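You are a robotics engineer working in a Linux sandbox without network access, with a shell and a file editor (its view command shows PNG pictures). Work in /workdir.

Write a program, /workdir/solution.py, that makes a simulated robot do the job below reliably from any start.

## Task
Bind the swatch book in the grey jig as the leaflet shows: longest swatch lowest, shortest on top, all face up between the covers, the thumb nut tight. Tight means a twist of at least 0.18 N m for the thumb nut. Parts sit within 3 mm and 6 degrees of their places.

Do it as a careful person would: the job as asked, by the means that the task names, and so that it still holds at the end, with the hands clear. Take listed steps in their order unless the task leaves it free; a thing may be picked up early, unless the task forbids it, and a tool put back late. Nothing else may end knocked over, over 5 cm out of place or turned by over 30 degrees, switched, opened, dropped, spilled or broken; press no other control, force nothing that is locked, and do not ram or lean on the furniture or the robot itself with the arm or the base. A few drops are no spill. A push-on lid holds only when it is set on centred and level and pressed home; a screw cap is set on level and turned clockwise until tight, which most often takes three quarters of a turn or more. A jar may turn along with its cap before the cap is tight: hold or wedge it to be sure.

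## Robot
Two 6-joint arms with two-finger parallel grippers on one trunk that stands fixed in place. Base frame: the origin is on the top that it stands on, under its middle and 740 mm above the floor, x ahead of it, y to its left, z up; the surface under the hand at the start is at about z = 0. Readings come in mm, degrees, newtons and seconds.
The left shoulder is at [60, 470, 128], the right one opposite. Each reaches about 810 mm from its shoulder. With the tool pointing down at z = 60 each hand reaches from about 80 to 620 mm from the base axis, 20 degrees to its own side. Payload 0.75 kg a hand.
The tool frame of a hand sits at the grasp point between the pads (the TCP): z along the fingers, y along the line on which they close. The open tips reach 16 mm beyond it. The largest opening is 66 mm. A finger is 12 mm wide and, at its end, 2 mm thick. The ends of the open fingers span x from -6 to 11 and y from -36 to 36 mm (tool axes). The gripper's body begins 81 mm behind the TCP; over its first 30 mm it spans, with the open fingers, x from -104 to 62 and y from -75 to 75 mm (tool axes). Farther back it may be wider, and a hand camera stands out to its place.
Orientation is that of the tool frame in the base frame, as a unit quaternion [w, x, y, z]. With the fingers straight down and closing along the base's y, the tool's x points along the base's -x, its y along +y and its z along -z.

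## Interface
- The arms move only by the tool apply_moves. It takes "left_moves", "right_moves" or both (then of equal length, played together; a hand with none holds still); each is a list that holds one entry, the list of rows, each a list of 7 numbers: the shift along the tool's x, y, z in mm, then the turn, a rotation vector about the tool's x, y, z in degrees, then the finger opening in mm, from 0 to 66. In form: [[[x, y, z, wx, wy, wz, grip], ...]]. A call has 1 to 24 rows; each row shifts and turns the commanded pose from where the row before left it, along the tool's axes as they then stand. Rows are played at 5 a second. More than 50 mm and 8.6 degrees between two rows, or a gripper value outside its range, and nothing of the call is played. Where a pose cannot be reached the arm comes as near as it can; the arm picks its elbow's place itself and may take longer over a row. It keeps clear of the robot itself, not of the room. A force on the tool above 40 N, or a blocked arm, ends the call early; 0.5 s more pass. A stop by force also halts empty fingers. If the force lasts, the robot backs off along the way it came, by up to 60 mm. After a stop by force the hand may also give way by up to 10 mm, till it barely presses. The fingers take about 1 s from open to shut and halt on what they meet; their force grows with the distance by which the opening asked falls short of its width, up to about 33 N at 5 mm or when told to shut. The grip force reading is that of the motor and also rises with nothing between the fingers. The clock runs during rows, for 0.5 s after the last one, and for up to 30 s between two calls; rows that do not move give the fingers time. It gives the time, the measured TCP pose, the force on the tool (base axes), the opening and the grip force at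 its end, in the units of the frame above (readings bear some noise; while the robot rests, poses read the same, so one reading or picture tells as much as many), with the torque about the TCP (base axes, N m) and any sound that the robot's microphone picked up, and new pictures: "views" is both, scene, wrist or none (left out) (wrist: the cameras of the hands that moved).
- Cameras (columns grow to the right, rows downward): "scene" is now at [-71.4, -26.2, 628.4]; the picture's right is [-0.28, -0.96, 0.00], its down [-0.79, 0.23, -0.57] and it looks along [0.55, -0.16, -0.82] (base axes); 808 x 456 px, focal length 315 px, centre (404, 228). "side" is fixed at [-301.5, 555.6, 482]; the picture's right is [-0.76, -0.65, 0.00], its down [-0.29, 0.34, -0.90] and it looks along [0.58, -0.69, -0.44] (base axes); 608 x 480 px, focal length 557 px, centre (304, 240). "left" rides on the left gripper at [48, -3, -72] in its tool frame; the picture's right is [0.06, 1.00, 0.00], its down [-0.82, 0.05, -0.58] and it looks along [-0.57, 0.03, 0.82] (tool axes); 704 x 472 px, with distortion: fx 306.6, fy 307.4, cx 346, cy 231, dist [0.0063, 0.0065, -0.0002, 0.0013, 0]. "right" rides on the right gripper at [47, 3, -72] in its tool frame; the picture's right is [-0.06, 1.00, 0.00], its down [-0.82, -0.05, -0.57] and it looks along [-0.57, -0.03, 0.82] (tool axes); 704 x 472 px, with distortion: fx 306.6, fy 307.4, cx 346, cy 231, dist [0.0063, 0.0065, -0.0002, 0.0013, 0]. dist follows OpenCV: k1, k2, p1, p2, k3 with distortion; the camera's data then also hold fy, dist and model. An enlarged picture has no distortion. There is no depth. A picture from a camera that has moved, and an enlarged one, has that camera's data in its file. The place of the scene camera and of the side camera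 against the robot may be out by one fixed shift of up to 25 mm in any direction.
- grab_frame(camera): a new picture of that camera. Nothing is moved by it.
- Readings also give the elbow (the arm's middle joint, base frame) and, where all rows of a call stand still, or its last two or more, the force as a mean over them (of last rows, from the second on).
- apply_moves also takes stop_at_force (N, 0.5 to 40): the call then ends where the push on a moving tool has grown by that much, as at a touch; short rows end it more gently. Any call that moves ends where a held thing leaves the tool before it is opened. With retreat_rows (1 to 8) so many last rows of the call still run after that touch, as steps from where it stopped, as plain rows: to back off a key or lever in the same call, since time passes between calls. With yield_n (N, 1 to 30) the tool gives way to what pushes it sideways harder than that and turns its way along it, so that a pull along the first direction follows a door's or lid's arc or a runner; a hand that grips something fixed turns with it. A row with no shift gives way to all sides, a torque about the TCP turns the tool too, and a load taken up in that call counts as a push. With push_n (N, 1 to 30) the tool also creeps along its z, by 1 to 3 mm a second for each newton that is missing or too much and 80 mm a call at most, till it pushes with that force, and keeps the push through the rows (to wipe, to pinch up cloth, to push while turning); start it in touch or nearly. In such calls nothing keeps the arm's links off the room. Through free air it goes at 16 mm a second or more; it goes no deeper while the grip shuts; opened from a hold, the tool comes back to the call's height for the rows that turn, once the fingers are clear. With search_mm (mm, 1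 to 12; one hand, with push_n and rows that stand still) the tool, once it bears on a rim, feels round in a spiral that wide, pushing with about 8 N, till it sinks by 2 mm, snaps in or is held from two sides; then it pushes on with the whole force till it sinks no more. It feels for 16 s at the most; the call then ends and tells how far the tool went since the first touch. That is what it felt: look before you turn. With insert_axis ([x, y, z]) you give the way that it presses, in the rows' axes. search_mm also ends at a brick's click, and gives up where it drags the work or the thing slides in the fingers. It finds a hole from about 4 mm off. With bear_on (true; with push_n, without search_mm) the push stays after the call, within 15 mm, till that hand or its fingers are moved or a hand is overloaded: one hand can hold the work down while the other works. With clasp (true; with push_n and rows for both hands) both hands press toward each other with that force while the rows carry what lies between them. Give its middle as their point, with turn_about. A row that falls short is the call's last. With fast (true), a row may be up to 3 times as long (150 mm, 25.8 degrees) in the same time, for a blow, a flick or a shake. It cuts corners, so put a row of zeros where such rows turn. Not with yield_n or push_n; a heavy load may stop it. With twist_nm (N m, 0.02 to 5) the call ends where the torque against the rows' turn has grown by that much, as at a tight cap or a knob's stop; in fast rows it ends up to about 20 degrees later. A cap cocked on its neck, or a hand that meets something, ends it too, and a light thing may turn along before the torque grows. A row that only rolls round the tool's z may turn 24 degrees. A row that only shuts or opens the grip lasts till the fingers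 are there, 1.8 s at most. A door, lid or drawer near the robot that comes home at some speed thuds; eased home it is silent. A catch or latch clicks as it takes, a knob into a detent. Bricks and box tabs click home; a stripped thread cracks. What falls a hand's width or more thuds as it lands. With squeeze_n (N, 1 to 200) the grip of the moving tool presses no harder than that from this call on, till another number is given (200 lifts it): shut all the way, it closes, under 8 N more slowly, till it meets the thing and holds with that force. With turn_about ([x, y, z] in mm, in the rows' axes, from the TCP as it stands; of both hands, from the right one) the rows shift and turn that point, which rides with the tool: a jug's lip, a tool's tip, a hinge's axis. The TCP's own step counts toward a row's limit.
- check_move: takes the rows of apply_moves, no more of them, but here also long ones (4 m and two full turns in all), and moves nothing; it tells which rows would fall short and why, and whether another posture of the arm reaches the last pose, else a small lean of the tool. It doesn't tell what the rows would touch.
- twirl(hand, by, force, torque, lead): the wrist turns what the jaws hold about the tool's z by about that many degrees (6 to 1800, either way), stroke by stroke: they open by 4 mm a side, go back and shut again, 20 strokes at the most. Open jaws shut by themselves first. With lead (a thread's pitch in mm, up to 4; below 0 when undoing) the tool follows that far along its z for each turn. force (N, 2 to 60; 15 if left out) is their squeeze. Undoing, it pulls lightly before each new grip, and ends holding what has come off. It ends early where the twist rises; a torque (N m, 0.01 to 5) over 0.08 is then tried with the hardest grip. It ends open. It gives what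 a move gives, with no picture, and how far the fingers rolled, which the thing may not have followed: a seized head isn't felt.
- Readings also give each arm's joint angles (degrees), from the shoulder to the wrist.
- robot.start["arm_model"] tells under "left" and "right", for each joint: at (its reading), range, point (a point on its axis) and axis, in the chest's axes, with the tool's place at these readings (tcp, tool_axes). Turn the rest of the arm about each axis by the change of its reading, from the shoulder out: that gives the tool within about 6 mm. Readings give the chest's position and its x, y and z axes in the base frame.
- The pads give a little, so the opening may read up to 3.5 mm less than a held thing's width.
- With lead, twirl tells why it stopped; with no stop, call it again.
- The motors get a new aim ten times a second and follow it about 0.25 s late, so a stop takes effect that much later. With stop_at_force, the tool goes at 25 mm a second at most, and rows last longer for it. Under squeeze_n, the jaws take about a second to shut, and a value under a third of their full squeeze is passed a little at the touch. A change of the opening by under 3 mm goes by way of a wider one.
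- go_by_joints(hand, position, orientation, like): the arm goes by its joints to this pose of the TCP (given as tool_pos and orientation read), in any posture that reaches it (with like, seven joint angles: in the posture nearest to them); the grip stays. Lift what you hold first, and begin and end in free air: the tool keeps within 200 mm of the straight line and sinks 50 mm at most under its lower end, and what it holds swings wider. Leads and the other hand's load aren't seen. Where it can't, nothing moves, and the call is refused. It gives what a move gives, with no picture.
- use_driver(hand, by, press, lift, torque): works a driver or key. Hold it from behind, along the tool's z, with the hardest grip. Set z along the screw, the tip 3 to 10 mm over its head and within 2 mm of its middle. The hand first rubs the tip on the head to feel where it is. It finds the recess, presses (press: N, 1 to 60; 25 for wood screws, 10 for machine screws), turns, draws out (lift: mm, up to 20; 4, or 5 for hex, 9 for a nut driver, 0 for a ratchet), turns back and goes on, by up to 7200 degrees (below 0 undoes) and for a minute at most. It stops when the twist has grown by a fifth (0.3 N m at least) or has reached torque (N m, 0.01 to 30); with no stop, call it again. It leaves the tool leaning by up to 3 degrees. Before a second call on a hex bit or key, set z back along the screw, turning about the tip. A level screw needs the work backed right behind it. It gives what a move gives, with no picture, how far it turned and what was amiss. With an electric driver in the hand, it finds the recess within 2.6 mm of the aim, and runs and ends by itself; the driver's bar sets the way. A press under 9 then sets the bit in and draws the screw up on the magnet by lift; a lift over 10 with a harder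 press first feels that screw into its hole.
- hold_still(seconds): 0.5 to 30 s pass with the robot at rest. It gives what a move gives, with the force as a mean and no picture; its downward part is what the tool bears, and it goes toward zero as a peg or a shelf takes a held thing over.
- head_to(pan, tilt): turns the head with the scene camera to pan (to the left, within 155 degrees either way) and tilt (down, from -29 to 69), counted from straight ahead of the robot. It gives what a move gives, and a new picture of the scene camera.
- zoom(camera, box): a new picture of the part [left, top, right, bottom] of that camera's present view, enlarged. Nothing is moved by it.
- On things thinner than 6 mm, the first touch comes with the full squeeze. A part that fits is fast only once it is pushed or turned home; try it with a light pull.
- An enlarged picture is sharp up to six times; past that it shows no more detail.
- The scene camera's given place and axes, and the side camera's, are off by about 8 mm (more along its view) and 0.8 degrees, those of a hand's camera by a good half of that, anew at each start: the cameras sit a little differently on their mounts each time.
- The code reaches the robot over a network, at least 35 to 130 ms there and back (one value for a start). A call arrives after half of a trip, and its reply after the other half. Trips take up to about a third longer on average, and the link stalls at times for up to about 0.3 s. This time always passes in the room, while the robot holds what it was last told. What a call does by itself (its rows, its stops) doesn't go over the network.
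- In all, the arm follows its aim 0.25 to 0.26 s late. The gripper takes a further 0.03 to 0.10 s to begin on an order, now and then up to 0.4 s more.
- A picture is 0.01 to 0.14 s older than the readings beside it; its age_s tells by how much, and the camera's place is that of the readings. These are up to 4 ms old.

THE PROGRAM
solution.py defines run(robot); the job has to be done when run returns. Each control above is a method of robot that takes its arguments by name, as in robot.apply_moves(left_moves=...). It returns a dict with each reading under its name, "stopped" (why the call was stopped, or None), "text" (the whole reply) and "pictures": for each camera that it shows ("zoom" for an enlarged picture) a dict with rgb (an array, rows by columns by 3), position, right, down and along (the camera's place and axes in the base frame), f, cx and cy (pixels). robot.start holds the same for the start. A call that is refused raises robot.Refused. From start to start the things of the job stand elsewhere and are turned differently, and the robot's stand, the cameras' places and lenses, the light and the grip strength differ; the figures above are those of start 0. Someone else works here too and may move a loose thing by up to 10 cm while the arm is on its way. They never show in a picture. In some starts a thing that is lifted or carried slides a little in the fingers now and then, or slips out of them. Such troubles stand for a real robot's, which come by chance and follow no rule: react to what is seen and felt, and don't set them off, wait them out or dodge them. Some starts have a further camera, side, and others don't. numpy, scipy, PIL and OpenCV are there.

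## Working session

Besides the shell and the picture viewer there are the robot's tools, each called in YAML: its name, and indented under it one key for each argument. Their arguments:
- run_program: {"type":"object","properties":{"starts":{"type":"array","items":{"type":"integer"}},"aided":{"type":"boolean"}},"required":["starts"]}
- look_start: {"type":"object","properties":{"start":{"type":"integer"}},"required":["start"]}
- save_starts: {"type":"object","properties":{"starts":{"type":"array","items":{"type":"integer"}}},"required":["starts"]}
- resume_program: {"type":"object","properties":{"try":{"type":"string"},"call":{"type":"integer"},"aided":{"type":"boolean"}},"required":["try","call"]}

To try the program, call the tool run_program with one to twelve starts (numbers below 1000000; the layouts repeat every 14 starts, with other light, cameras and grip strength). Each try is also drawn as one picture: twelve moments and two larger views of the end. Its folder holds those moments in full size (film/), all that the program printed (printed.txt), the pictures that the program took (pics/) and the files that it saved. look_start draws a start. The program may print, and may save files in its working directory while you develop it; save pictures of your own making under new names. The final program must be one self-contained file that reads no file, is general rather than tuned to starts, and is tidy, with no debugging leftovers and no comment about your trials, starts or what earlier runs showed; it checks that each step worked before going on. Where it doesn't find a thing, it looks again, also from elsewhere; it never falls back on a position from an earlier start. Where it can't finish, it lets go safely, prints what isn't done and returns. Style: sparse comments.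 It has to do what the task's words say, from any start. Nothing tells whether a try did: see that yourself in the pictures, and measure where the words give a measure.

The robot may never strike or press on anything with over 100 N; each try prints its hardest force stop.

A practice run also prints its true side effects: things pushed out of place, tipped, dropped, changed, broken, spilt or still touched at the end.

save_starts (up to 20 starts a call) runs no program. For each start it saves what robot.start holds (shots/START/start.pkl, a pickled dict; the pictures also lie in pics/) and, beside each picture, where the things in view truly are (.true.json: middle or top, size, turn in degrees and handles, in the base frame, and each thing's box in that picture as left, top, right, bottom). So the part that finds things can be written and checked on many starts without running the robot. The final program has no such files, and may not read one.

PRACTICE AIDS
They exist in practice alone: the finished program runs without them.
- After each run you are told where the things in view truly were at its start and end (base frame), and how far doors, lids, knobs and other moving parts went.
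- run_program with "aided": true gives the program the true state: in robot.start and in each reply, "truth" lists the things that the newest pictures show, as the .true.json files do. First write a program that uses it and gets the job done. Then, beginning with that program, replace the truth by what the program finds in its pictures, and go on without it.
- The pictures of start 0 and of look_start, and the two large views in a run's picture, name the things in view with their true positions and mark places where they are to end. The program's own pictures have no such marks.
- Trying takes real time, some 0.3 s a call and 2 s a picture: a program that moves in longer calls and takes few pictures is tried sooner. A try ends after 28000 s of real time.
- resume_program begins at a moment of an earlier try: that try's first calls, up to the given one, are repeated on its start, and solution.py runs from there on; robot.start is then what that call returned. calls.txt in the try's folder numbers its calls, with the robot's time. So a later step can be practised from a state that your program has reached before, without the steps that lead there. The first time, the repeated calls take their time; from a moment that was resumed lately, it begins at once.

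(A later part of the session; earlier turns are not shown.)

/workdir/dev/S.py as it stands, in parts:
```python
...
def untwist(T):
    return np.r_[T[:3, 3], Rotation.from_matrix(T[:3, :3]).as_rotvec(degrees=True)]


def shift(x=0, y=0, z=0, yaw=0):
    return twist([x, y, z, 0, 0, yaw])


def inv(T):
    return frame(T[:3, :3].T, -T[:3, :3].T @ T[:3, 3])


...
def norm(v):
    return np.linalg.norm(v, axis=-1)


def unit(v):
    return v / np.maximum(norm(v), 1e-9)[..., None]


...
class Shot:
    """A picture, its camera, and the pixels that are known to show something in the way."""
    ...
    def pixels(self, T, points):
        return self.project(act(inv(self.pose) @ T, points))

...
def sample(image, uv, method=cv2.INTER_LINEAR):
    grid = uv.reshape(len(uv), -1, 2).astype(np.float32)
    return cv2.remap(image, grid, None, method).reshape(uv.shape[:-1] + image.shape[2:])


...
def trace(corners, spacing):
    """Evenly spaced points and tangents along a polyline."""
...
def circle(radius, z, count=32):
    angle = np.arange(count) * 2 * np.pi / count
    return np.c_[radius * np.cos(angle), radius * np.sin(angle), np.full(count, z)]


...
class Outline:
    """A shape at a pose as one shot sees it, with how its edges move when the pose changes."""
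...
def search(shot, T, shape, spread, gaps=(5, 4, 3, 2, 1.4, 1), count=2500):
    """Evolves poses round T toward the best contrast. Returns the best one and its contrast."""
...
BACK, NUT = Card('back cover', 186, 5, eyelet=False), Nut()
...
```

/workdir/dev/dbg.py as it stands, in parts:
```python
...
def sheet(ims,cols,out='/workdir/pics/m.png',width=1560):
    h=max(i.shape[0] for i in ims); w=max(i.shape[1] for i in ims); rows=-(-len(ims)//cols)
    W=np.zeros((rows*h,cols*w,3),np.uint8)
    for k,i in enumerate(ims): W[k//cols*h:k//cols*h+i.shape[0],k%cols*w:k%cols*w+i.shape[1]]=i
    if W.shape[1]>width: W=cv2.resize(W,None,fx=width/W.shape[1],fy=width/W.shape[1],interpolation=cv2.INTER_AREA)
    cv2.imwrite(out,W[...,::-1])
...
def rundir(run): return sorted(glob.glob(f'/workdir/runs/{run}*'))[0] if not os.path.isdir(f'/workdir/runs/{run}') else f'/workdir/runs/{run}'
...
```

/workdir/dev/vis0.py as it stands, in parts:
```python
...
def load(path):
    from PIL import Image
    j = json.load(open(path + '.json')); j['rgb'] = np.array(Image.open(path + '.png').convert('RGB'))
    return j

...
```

```bash
cd /workdir/dev; grep -v "#" ../runs/020_start4/log.txt | cut -c1-300
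```

```text
way_for ['thumb nut'] call 0 t 0
   way right (0, True)
seize ['right', 'thumb nut'] call 2 t 768
    sink fetch/seize True -0.6,1.1,6.8 0.2,-1.2,2.8 -0.1,-0.1,0.9 rot [ 0.1  0.1 -0.4] F [0.9, 0.0, 2.4] elbow 99
    sink fetch/seize True 0.1,-1.1,11.8 0.5,0.9,6.1 -0.2,-0.0,2.2 -0.8,-0.5,0.0 -0.4,-0.1,-0.5 rot [0.2 0.5 0.2] F [-1.4, -1.1, 0.9] elbow 99
sight ['right'] call 14 t 784
    sink experiment/hover True -2.5,0.9,13.7 0.7,0.6,9.0 0.3,0.1,2.8 0.6,0.4,2.0 0.9,0.1,0.2 -1.1,-1.2,-1.6 -0.0,-1.0,-2.0 -0.6,0.6,-1.8 rot [-0.1  0.1 -0.1] F [-0.8, -1.3, 0.5] elbow 61
    sink run/experiment False -0.6,0.6,9.2 2.1,1.4,6.9 0.5,0.5,4.1 0.2,-0.1,1.4 0.3,-0.0,1.4 0.4,0.1,1.4 0.4,0.2,1.4 rot [-0.1 -0.1 -0.1] F [2.0, 3.1, 7.8] elbow 62
carried [ 0.   0.9 69.5] held [ -4.1  -0.4  12.5  -0.3 179.6  -0.6]
   on tool [-4.1  1.3 97.  -0.3  0.3  0.1] F [2.0, 3.1, 7.8] M [-0.09, -0.04, -0.04] w 24.7 22.0 [([372.0, -50.0, 82.0], -30.0, 2), ([350.0, -50.0, 61.0], -90.0, 0), ([297.0, -49.0, 47.0], -90.0, 0)]
   turned 0 call 37 tool [ -5.    3.7  96.9  -0.1   0.6 -98.5] F [1.6, 3.2, 6.9] M [-0.03, 0.04, 0.05] w 24.7 22.1 [([371.0, -48.0, 82.0], -129.0, 2), ([350.0, -50.0, 61.0], -90.0, 0), ([297.0, -49.0, 47.0], -90.0, 0)]
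   open tool [ -4.    3.8  99.1   0.1   0.3 -98.5] F [-2.4, -2.7, -0.5] M [0.03, 0.01, 0.04] w 43.9 0.0 [([360.0, -45.0, 75.0], -117.0, 84), ([350.0, -50.0, 60.0], -90.0, 0), ([297.0, -49.0, 47.0], -90.0, 0)]
   nut [  0.4  -0.8  86.7   0.2  -0.3 -98.7]
   nut [ -10.4    6.    86.6   -0.2    0.  -149.5]
   shut tool [  -3.1    5.9  100.8    0.3    1.1 -149.2] F [0.8, 1.3, 1.0] M [-0.07, 0.0, -0.04] w 0.0 15.8 [([360.0, -47.0, 75.0], -120.0, 84), ([350.0, -50.0, 60.0], -90.0, 0), ([297.0, -49.0, 47.0], -90.0, 0)]
   turned 1 call 47 tool [ -3.1   4.8 100.6   0.4   0.6 -98.7] F [-1.7, -3.8, -1.3] M [0.06, -0.04, 0.05] w 0.0 16.2 [([360.0, -46.0, 75.0], -120.0, 84), ([350.0, -50.0, 60.0], -90.0, 0), ([297.0, -49.0, 47.0], -90.0, 0)]
   open tool [ -1.7   5.3 104.9   0.8   0.5 -98.8] F [-2.3, -4.2, 0.1] M [-0.04, -0.04, -0.02] w 44.3 0.2 [([356.0, -45.0, 77.0], -112.0, 101), ([350.0, -50.0, 61.0], -90.0, 0), ([297.0, -49.0, 47.0], -90.0, 0)]
   nut [  0.5   1.   93.6   0.8  -0.1 -99. ]
   nut [ -10.4    4.5   89.1    0.6    0.2 -150.1]
   shut tool [  -1.5    5.1  104.3    0.6    0.8 -149.5] F [-1.9, -3.2, -0.2] M [0.06, -0.06, -0.09] w 0.0 17.3 [([360.0, -46.0, 75.0], -118.0, 84), ([350.0, -50.0, 60.0], -90.0, 0), ([297.0, -49.0, 47.0], -90.0, 0)]
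   turned 2 call 57 tool [ -1.8   5.5 104.4   0.8   0.6 -98.5] F [-3.1, -3.2, -0.9] M [0.08, -0.04, 0.06] w 0.0 16.8 [([360.0, -46.0, 75.0], -118.0, 84), ([350.0, -50.0, 60.0], -90.0, 0), ([297.0, -49.0, 47.0], -90.0, 0)]
   open tool [ -1.1   6.4 107.4   1.    0.6 -98.6] F [-0.9, -3.1, -0.7] M [-0.03, 0.04, -0.04] w 44.5 0.1 [([360.0, -46.0, 75.0], -118.0, 84), ([350.0, -50.0, 60.0], -90.0, 0), ([297.0, -49.0, 47.0], -90.0, 0)]
   nut [  0.8  -0.8  91.    1.   -0.  -98.8]
   nut [  -9.8    4.9   90.4    1.1    0.8 -149.8]
   shut tool [   0.5    7.4  107.6    1.4    1.4 -149.4] F [-0.7, 0.0, -0.7] M [0.07, 0.01, -0.05] w 0.0 15.6 [([360.0, -46.0, 75.0], -118.0, 84), ([350.0, -50.0, 60.0], -90.0, 0), ([297.0, -49.0, 47.0], -90.0, 0)]
   turned 3 call 67 tool [ -0.1   7.5 107.5   1.5   0.6 -98.3] F [1.0, 1.6, 0.7] M [-0.04, -0.02, 0.07] w 0.0 15.6 [([360.0, -46.0, 75.0], -118.0, 84), ([350.0, -50.0, 60.0], -90.0, 0), ([297.0, -49.0, 47.0], -90.0, 0)]
   open tool [  1.8   8.3 109.8   1.9   0.4 -98.4] F [-3.0, -4.8, -0.9] M [-0.05, 0.02, 0.03] w 44.0 0.1 [([360.0, -46.0, 75.0], -118.0, 84), ([350.0, -50.0, 60.0], -90.0, 0), ([297.0, -49.0, 47.0], -90.0, 0)]
   nut [  1.1   4.5  94.3   2.   -0.2 -98.6]
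   nut [  -6.     9.    90.3    2.     1.1 -149.8]
   shut tool [   1.9    8.4  110.3    2.     1.4 -149.3] F [0.0, 0.0, 0.0] M [-0.05, 0.02, -0.02] w 0.0 17.2 [([360.0, -46.0, 75.0], -118.0, 84), ([350.0, -50.0, 60.0], -90.0, 0), ([297.0, -49.0, 47.0], -90.0, 0)]
   turned 4 call 77 tool [  2.2   9.6 110.3   2.3   0.6 -98.3] F [3.8, 3.0, 1.8] M [-0.03, 0.1, 0.04] w 0.0 17.0 [([360.0, -46.0, 75.0], -118.0, 84), ([350.0, -50.0, 60.0], -90.0, 0), ([297.0, -49.0, 47.0], -90.0, 0)]
   open tool [  3.5  10.5 112.7   2.9   0.6 -98.7] F [-0.9, -1.7, 1.3] M [-0.07, 0.01, 0.0] w 44.2 0.0 [([360.0, -46.0, 75.0], -118.0, 84), ([350.0, -50.0, 60.0], -90.0, 0), ([297.0, -49.0, 47.0], -90.0, 0)]
   nut [  3.6   0.1  98.6   2.9  -0.  -98.8]
   nut [  -4.6    9.4   92.9    2.6    1.3 -149.5]
   shut tool [   3.8   10.4  114.     2.8    2.  -149. ] F [-2.7, -3.4, 0.1] M [-0.08, 0.03, 0.01] w 0.0 17.5 [([360.0, -46.0, 75.0], -118.0, 84), ([350.0, -50.0, 60.0], -90.0, 0), ([297.0, -49.0, 47.0], -90.0, 0)]
   turned 5 call 87 tool [  4.   11.6 114.9   3.    0.8 -98.5] F [-0.4, 0.2, 0.1] M [-0.09, 0.01, 0.06] w 0.0 17.4 [([360.0, -46.0, 75.0], -118.0, 84), ([350.0, -50.0, 60.0], -90.0, 0), ([297.0, -49.0, 47.0], -90.0, 0)]
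   open tool [  5.2  13.1 119.2   3.6   0.9 -98.8] F [-3.0, -2.0, -0.6] M [-0.01, -0.01, -0.05] w 43.8 0.1 [([360.0, -46.0, 75.0], -118.0, 84), ([350.0, -50.0, 60.0], -90.0, 0), ([297.0, -49.0, 47.0], -90.0, 0)]
   nut [  1.7   6.3 100.    3.7   0.2 -98.9]
   nut [   0.4    8.4  105.8    3.5    2.  -149.8]
   shut tool [   5.9   13.2  119.1    3.5    2.7 -149. ] F [0.5, 2.0, 1.3] M [-0.07, -0.03, -0.03] w 0.1 17.9 [([360.0, -46.0, 75.0], -118.0, 84), ([350.0, -50.0, 60.0], -90.0, 0), ([297.0, -49.0, 47.0], -90.0, 0)]
   turned 6 call 97 tool [  5.1  13.5 119.1   3.6   0.9 -98.5] F [1.5, 1.2, 1.1] M [-0.04, 0.03, 0.04] w 0.1 16.6 [([360.0, -46.0, 75.0], -118.0, 84), ([350.0, -50.0, 60.0], -90.0, 0), ([297.0, -49.0, 47.0], -90.0, 0)]
   open tool [  6.   12.9 120.7   3.6   0.5 -98.7] F [-3.3, -4.5, -1.4] M [0.05, -0.01, 0.02] w 43.7 0.0 [([360.0, -46.0, 75.0], -118.0, 84), ([350.0, -50.0, 60.0], -90.0, 0), ([297.0, -49.0, 47.0], -90.0, 0)]
   nut [  2.    9.7 105.4   3.7  -0.  -98.8]
   nut [   1.8    9.2  109.7    4.3    2.6 -149.6]
   shut tool [   7.2   15.2  123.7    4.5    3.1 -149.1] F [1.7, 2.6, 0.8] M [-0.02, 0.05, 0.0] w 0.0 16.4 [([360.0, -46.0, 75.0], -118.0, 84), ([350.0, -50.0, 60.0], -90.0, 0), ([297.0, -49.0, 47.0], -90.0, 0)]
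   turned 7 call 107 tool [  6.3  14.6 122.7   4.1   0.9 -98. ] F [-1.8, -1.3, 0.1] M [0.08, 0.0, 0.04] w 0.0 16.5 [([360.0, -46.0, 75.0], -118.0, 84), ([350.0, -50.0, 60.0], -90.0, 0), ([297.0, -49.0, 47.0], -90.0, 0)]
   open tool [  7.5  15.  125.    4.5   0.7 -98.2] F [-0.6, -0.6, -0.9] M [-0.03, 0.0, 0.04] w 44.0 0.0 [([360.0, -46.0, 75.0], -118.0, 84), ([350.0, -50.0, 60.0], -90.0, 0), ([297.0, -49.0, 47.0], -90.0, 0)]
   nut [  7.9   7.7 112.9   4.6   0.1 -98.4]
   nut [   3.8    8.6  115.8    4.2    2.6 -149.6]
   shut tool [   8.4   16.3  126.8    4.9    3.5 -149.1] F [1.3, 2.2, 0.2] M [-0.01, 0.05, -0.1] w 0.0 16.1 [([360.0, -46.0, 75.0], -118.0, 84), ([350.0, -50.0, 60.0], -90.0, 0), ([297.0, -49.0, 47.0], -90.0, 0)]
   turned 8 call 117 tool [  7.9  15.8 126.2   4.7   0.8 -98.2] F [-2.0, -1.1, -0.9] M [0.05, 0.0, 0.06] w 0.0 15.6 [([360.0, -46.0, 75.0], -118.0, 84), ([350.0, -50.0, 60.0], -90.0, 0), ([297.0, -49.0, 47.0], -90.0, 0)]
   open tool [  9.1  16.1 130.2   5.1   0.7 -98.2] F [-4.0, -5.6, -1.5] M [0.0, -0.01, 0.04] w 43.8 0.1 [([360.0, -46.0, 75.0], -118.0, 84), ([350.0, -50.0, 60.0], -90.0, 0), ([297.0, -49.0, 47.0], -90.0, 0)]
   nut [  4.2   7.2 110.2   5.    0.  -98.4]
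   nut [   6.2    9.   120.7    4.9    2.5 -149.4]
   shut tool [   9.7   16.9  129.2    5.4    3.3 -149.1] F [-0.3, 0.0, -0.8] M [-0.02, 0.01, 0.01] w 0.0 17.5 [([360.0, -46.0, 75.0], -118.0, 84), ([350.0, -50.0, 60.0], -90.0, 0), ([297.0, -49.0, 47.0], -90.0, 0)]
   turned 9 call 127 tool [  9.3  16.9 129.5   5.3   0.7 -98.1] F [-1.1, -2.2, -0.4] M [0.02, -0.05, 0.02] w 0.0 17.4 [([360.0, -46.0, 75.0], -118.0, 84), ([350.0, -50.0, 60.0], -90.0, 0), ([297.0, -49.0, 47.0], -90.0, 0)]
   open tool [ 11.4  17.6 132.3   5.8   0.4 -98.1] F [2.2, 1.0, 0.0] M [0.01, 0.06, -0.03] w 44.6 0.0 [([360.0, -46.0, 75.0], -118.0, 84), ([350.0, -50.0, 60.0], -90.0, 0), ([297.0, -49.0, 47.0], -90.0, 0)]
   nut [  8.3   9.2 116.4   5.9  -0.1 -98.3]
   nut [   4.6   16.8  122.5    5.6    2.9 -149.5]
   shut tool [  10.9   17.7  133.6    5.8    3.6 -148.9] F [-2.7, -1.7, -0.3] M [-0.04, 0.03, -0.08] w 0.1 13.5 [([360.0, -46.0, 75.0], -118.0, 84), ([350.0, -50.0, 60.0], -90.0, 0), ([297.0, -49.0, 47.0], -90.0, 0)]
   end tool [  11.7   18.3  138.2    6.1    3.6 -148.8] F [-2.8, -3.6, -1.2] M [-0.05, 0.03, 0.01] w 66.0 0.1 [([360.0, -46.0, 75.0], -118.0, 84), ([350.0, -50.0, 60.0], -90.0, 0), ([297.0, -49.0, 47.0], -90.0, 0)]
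   end tool [  11.7   18.3  138.2    6.1    3.6 -148.8] F [-2.8, -3.6, -1.2] M [-0.05, 0.03, 0.01] w 66.0 0.1 [([360.0, -46.0, 75.0], -118.0, 84), ([350.0, -50.0, 60.0], -90.0, 0), ([297.0, -49.0, 47.0], -90.0, 0)]
END real 200 calls 140
```

```bash
cd /workdir/dev; cat > t18.py <<'E'
from dbg import *
from scipy.optimize import minimize
data=[]
for run,idx in (('018',(0,1,2,3)),('019',(0,1,2,3))):
    o=pickle.load(open(rundir(run)+'/out.pkl','rb'))
    for i in idx:
        tag,z,read,pose,mount,nominal,w,c=o[i]; sh=Shot(z); sh.pose=pose@mount; data.append((run+tag,sh,c,pose,w))
def grad(sh,s):
    im=cv2.GaussianBlur(sh.rgb,(0,0),s); return cv2.Sobel(im,-1,1,0)/8*s,cv2.Sobel(im,-1,0,1)/8*s
def model(r0,r2,h,h2,n=20):
    a=np.arange(2*n+1)*np.pi/n; r=np.where(np.arange(2*n+1)%2,r2,13); z=np.where(np.arange(2*n+1)%2,-h2,-h)
    p,t=trace(np.c_[r*np.cos(a),r*np.sin(a),z],0.5)
    d=circle(r0,0,120); return np.vstack([p,d]),np.vstack([t,np.cross([0,0,1],unit(d))])
def score(sh,G,T,m):
    p,t=m; uv=sh.pixels(T,p); al=unit(sh.pixels(T,p+.1*t)-uv)
    g=norm(sample(G[0],uv)*-al[:,1:]+sample(G[1],uv)*al[:,:1]); return (g/(g+4)).mean()
P=[13*.88,12.2,1.5,1.5]; poses=[]
for tag,sh,c,pose,w in data:
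    T=c; best=None
    k=np.median(Outline(sh,c,NUT.shape).scale)
    G=grad(sh,.35*k); m=model(*P)
    c0=search(sh,c,NUT.shape,[2,2,2,0,0,0],gaps=(2,1.4,1))[0]
    for yaw in (0,6,12):
      for dz in (-3,0,3):
        d=unit(c0[:3,3]-sh.pose[:3,3])*dz
        f=lambda v:-score(sh,G,shift(*d)@c0@shift(*v),m)
        r=minimize(f,[0,0,0,yaw],method='Nelder-Mead',options=dict(initial_simplex=np.array([0,0,0,yaw])+np.vstack([np.zeros(4),np.diag([.7,.7,1.5,3])]),xatol=.03,fatol=1e-4))
        if best is None or r.fun<best[0]: best=(r.fun,shift(*d)@c0@shift(*r.x))
    poses.append(best[1]); print(tag,best[0],untwist(best[1])[:3],untwist(inv(pose)@best[1])[:3])
for s in (.2,.12):
  Gs=[grad(sh,s*np.median(Outline(sh,T,NUT.shape).scale)) for (_,sh,*_),T in zip(data,poses)]
  for it in range(3):
    r=minimize(lambda v:-sum(score(d[1],G,T,model(*v)) for d,G,T in zip(data,Gs,poses)),P,method='Nelder-Mead',options=dict(xatol=.01,fatol=1e-4)); P=r.x; m=model(*P)
    for i,(d,G) in enumerate(zip(data,Gs)):
        q=minimize(lambda v:-score(d[1],G,poses[i]@shift(*v),m),np.zeros(4),method='Nelder-Mead',options=dict(initial_simplex=np.vstack([np.zeros(4),np.diag([.2,.2,.5,1])]),xatol=.01,fatol=1e-4)); poses[i]=poses[i]@shift(*q.x)
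    print(P,r.fun/len(data))
ims=[]
for (tag,sh,c,pose,w),T in zip(data,poses):
    print(tag,untwist(T)[:3],untwist(inv(pose)@T)[:3])
    im=sh.rgb.astype(np.uint8).copy()
    for u in sh.pixels(T,m[0]): cv2.circle(im,tuple(int(round(v)) for v in u),1,(0,0,255),-1)
    u,v=sh.pixels(T,np.zeros((1,3)))[0].astype(int); ims.append(im[max(v-230,0):v+200,u-200:u+200])
sheet(ims,4)
E
python3 t18.py
```

```text
018lookout -0.6930148351661533 [ 466.9  -333.12   24.2 ] [-25.95   0.78  81.75]
01830 -0.7981667724593037 [ 467.06 -329.38   26.98] [ 5.35 -0.57 25.65]
01812 -0.7765463802777421 [ 467.36 -332.27   19.93] [ 3.3   0.41 12.11]
018side -0.6688603163551148 [ 468.8  -340.8    11.23] [-28.74  -2.1   47.62]
019hover -0.8653617294483548 [371.32 -44.04  93.96] [0.75 0.21 3.96]
019down -0.8643772603527913 [372.38 -43.6   86.32] [0.26 0.15 4.62]
019twirled -0.8903107441462229 [372.2  -44.22  88.66] [2.83 0.11 6.11]
019twirled -0.8605324409193423 [372.65 -42.67  87.33] [-1.82 -1.31 -6.21]
[11.3  12.46  1.6   1.41] -0.7347319961673168
[11.27 12.59  1.62  1.29] -0.7560949837818599
[11.27 12.67  1.43  1.31] -0.7602633383717762
[11.29 12.71  1.37  1.13] -0.6842794856283014
[11.29 12.71  1.37  1.13] -0.6873953875471305
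[11.29 12.71  1.37  1.13] -0.6874859326996295
018lookout [ 467.35 -334.52   20.02] [-27.47   0.73  85.91]
01830 [ 467.03 -329.09   27.2 ] [ 5.63 -0.5  25.43]
01812 [ 467.5  -332.84   17.96] [ 2.71  0.35 14.08]
018side [ 469.3  -342.45   10.58] [-29.65  -2.19  49.22]
019hover [371.3  -44.22  94.07] [0.77 0.03 3.86]
019down [372.11 -43.73  86.82] [0.53 0.02 4.13]
019twirled [371.95 -44.86  86.86] [2.21 0.05 7.94]
019twirled [372.66 -43.29  86.02] [-2.42 -1.24 -4.89]
```

View /workdir/pics/m.png

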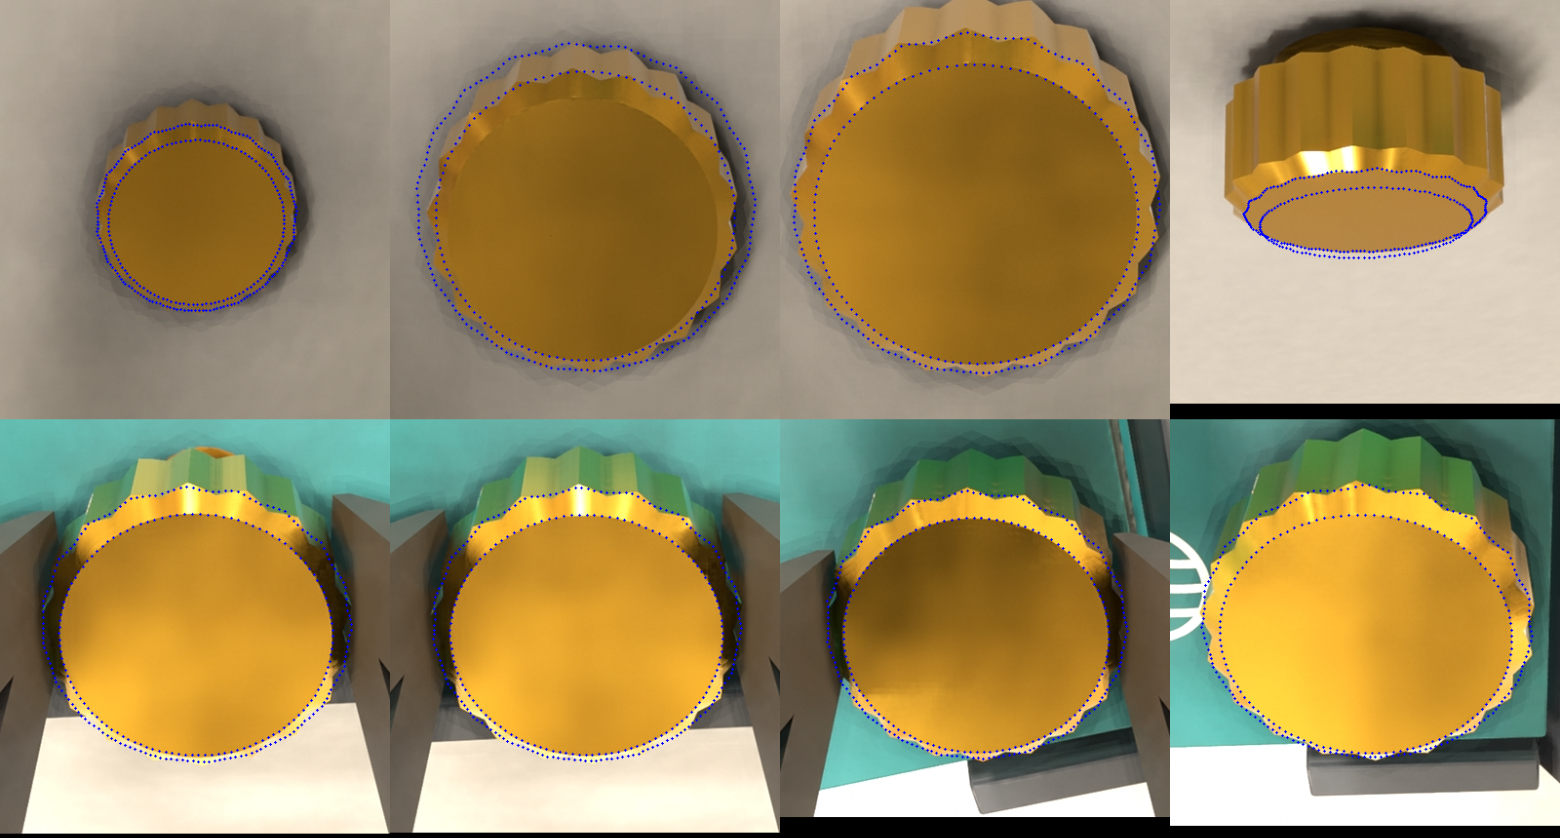

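```bash
cd /workdir/dev; cat > t19.py <<'E'
from dbg import *
from scipy.optimize import minimize
data=[]
for run,idx in (('018',(0,1,2)),('019',(0,1,2,3))):
    o=pickle.load(open(rundir(run)+'/out.pkl','rb'))
    for i in idx:
        tag,z,read,pose,mount,nominal,w,c=o[i]; sh=Shot(z); sh.pose=pose@mount; data.append((run+tag,sh,c,pose,w))
W=np.array([[.35,1,0],[.35,-1,1],[.35,0,-1]],np.float32)
def grad(sh,s):
    im=cv2.GaussianBlur(sh.rgb@W,(0,0),s); return cv2.Sobel(im,-1,1,0)/8*s,cv2.Sobel(im,-1,0,1)/8*s
def model(r1,r2,h,h2,n=18):
    a=np.arange(2*n+1)*np.pi/n; r=np.where(np.arange(2*n+1)%2,r2,r1); z=np.where(np.arange(2*n+1)%2,-h2,-h)
    p,t=trace(np.c_[r*np.cos(a),r*np.sin(a),z],0.6)
    d=circle(11.5,0,100); return np.vstack([p,d]),np.vstack([t,np.cross([0,0,1],unit(d))])
def score(sh,G,T,m):
    p,t=m; uv=sh.pixels(T,p); al=unit(sh.pixels(T,p+.1*t)-uv)
    g=norm(sample(G[0],uv)*-al[:,1:]+sample(G[1],uv)*al[:,:1]); return (g/(g+10)).mean()
for n in (16,18,20):
  P=[13.2,12.3,1.5,1.5]; poses=[]; tot=[]
  for tag,sh,c,pose,w in data:
    best=None
    k=np.median(Outline(sh,c,NUT.shape).scale)
    G=grad(sh,.2*k); m=model(*P,n)
    c0=search(sh,c,NUT.shape,[2,2,1,0,0,0],gaps=(2,1.4,1))[0]
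    for yaw in (0,7,14):
      for dz in (-5,-2,1,4):
        d=unit(c0[:3,3]-sh.pose[:3,3])*dz
        f=lambda v:-score(sh,G,shift(*d)@c0@shift(*v),m)
        r=minimize(f,[0,0,0,yaw],method='Nelder-Mead',options=dict(initial_simplex=np.array([0,0,0,yaw])+np.vstack([np.zeros(4),np.diag([.7,.7,1.5,3])]),xatol=.05,fatol=1e-3))
        if best is None or r.fun<best[0]: best=(r.fun,shift(*d)@c0@shift(*r.x))
    poses.append(best[1]); tot.append(best[0])
  print(n,np.array(tot))
  if n==18: keep=poses
poses=keep
for s in (.2,.12):
  Gs=[grad(sh,s*np.median(Outline(sh,T,NUT.shape).scale)) for (_,sh,*_),T in zip(data,poses)]
  for it in range(3):
    r=minimize(lambda v:-sum(score(d[1],G,T,model(*v)) for d,G,T in zip(data,Gs,poses)),P,method='Nelder-Mead',options=dict(xatol=.01,fatol=1e-4)); P=r.x; m=model(*P)
    for i,(d,G) in enumerate(zip(data,Gs)):
        q=minimize(lambda v:-score(d[1],G,poses[i]@shift(*v),m),np.zeros(4),method='Nelder-Mead',options=dict(initial_simplex=np.vstack([np.zeros(4),np.diag([.2,.2,.5,1])]),xatol=.01,fatol=1e-4)); poses[i]=poses[i]@shift(*q.x)
  print(P,r.fun/len(data))
ims=[]
for (tag,sh,c,pose,w),T in zip(data,poses):
    print(tag,untwist(T)[:3],untwist(inv(pose)@T)[:3])
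    im=sh.rgb.astype(np.uint8).copy()
    for u in sh.pixels(T,m[0]): cv2.circle(im,tuple(int(round(v)) for v in u),1,(0,0,255),-1)
    u,v=sh.pixels(T,np.zeros((1,3)))[0].astype(int); ims.append(im[max(v-230,0):v+200,u-200:u+200])
sheet(ims,4,width=1200)
E
python3 t19.py
```

```text
16 [-0.39 -0.42 -0.5  -0.62 -0.64 -0.65 -0.64]
18 [-0.47 -0.52 -0.58 -0.69 -0.7  -0.73 -0.71]
20 [-0.37 -0.47 -0.49 -0.62 -0.64 -0.65 -0.64]
[13.41 12.5   1.47  1.53] -0.6507239130374581
[13.46 12.56  1.45  1.47] -0.6101759833164719
018lookout [ 467.65 -335.48   17.79] [-28.5    0.67  88.13]
01830 [ 468.12 -333.99   16.65] [ 0.63 -1.22 35.97]
01812 [ 467.66 -333.51   16.5 ] [ 2.02  0.27 15.54]
019hover [372.02 -44.34  92.8 ] [ 0.02 -0.06  5.12]
019down [372.81 -43.83  85.65] [-0.17 -0.06  5.29]
019twirled [371.67 -45.51  85.7 ] [ 1.55 -0.05  9.12]
019twirled [372.55 -43.96  85.15] [-3.09 -1.29 -4.01]
```

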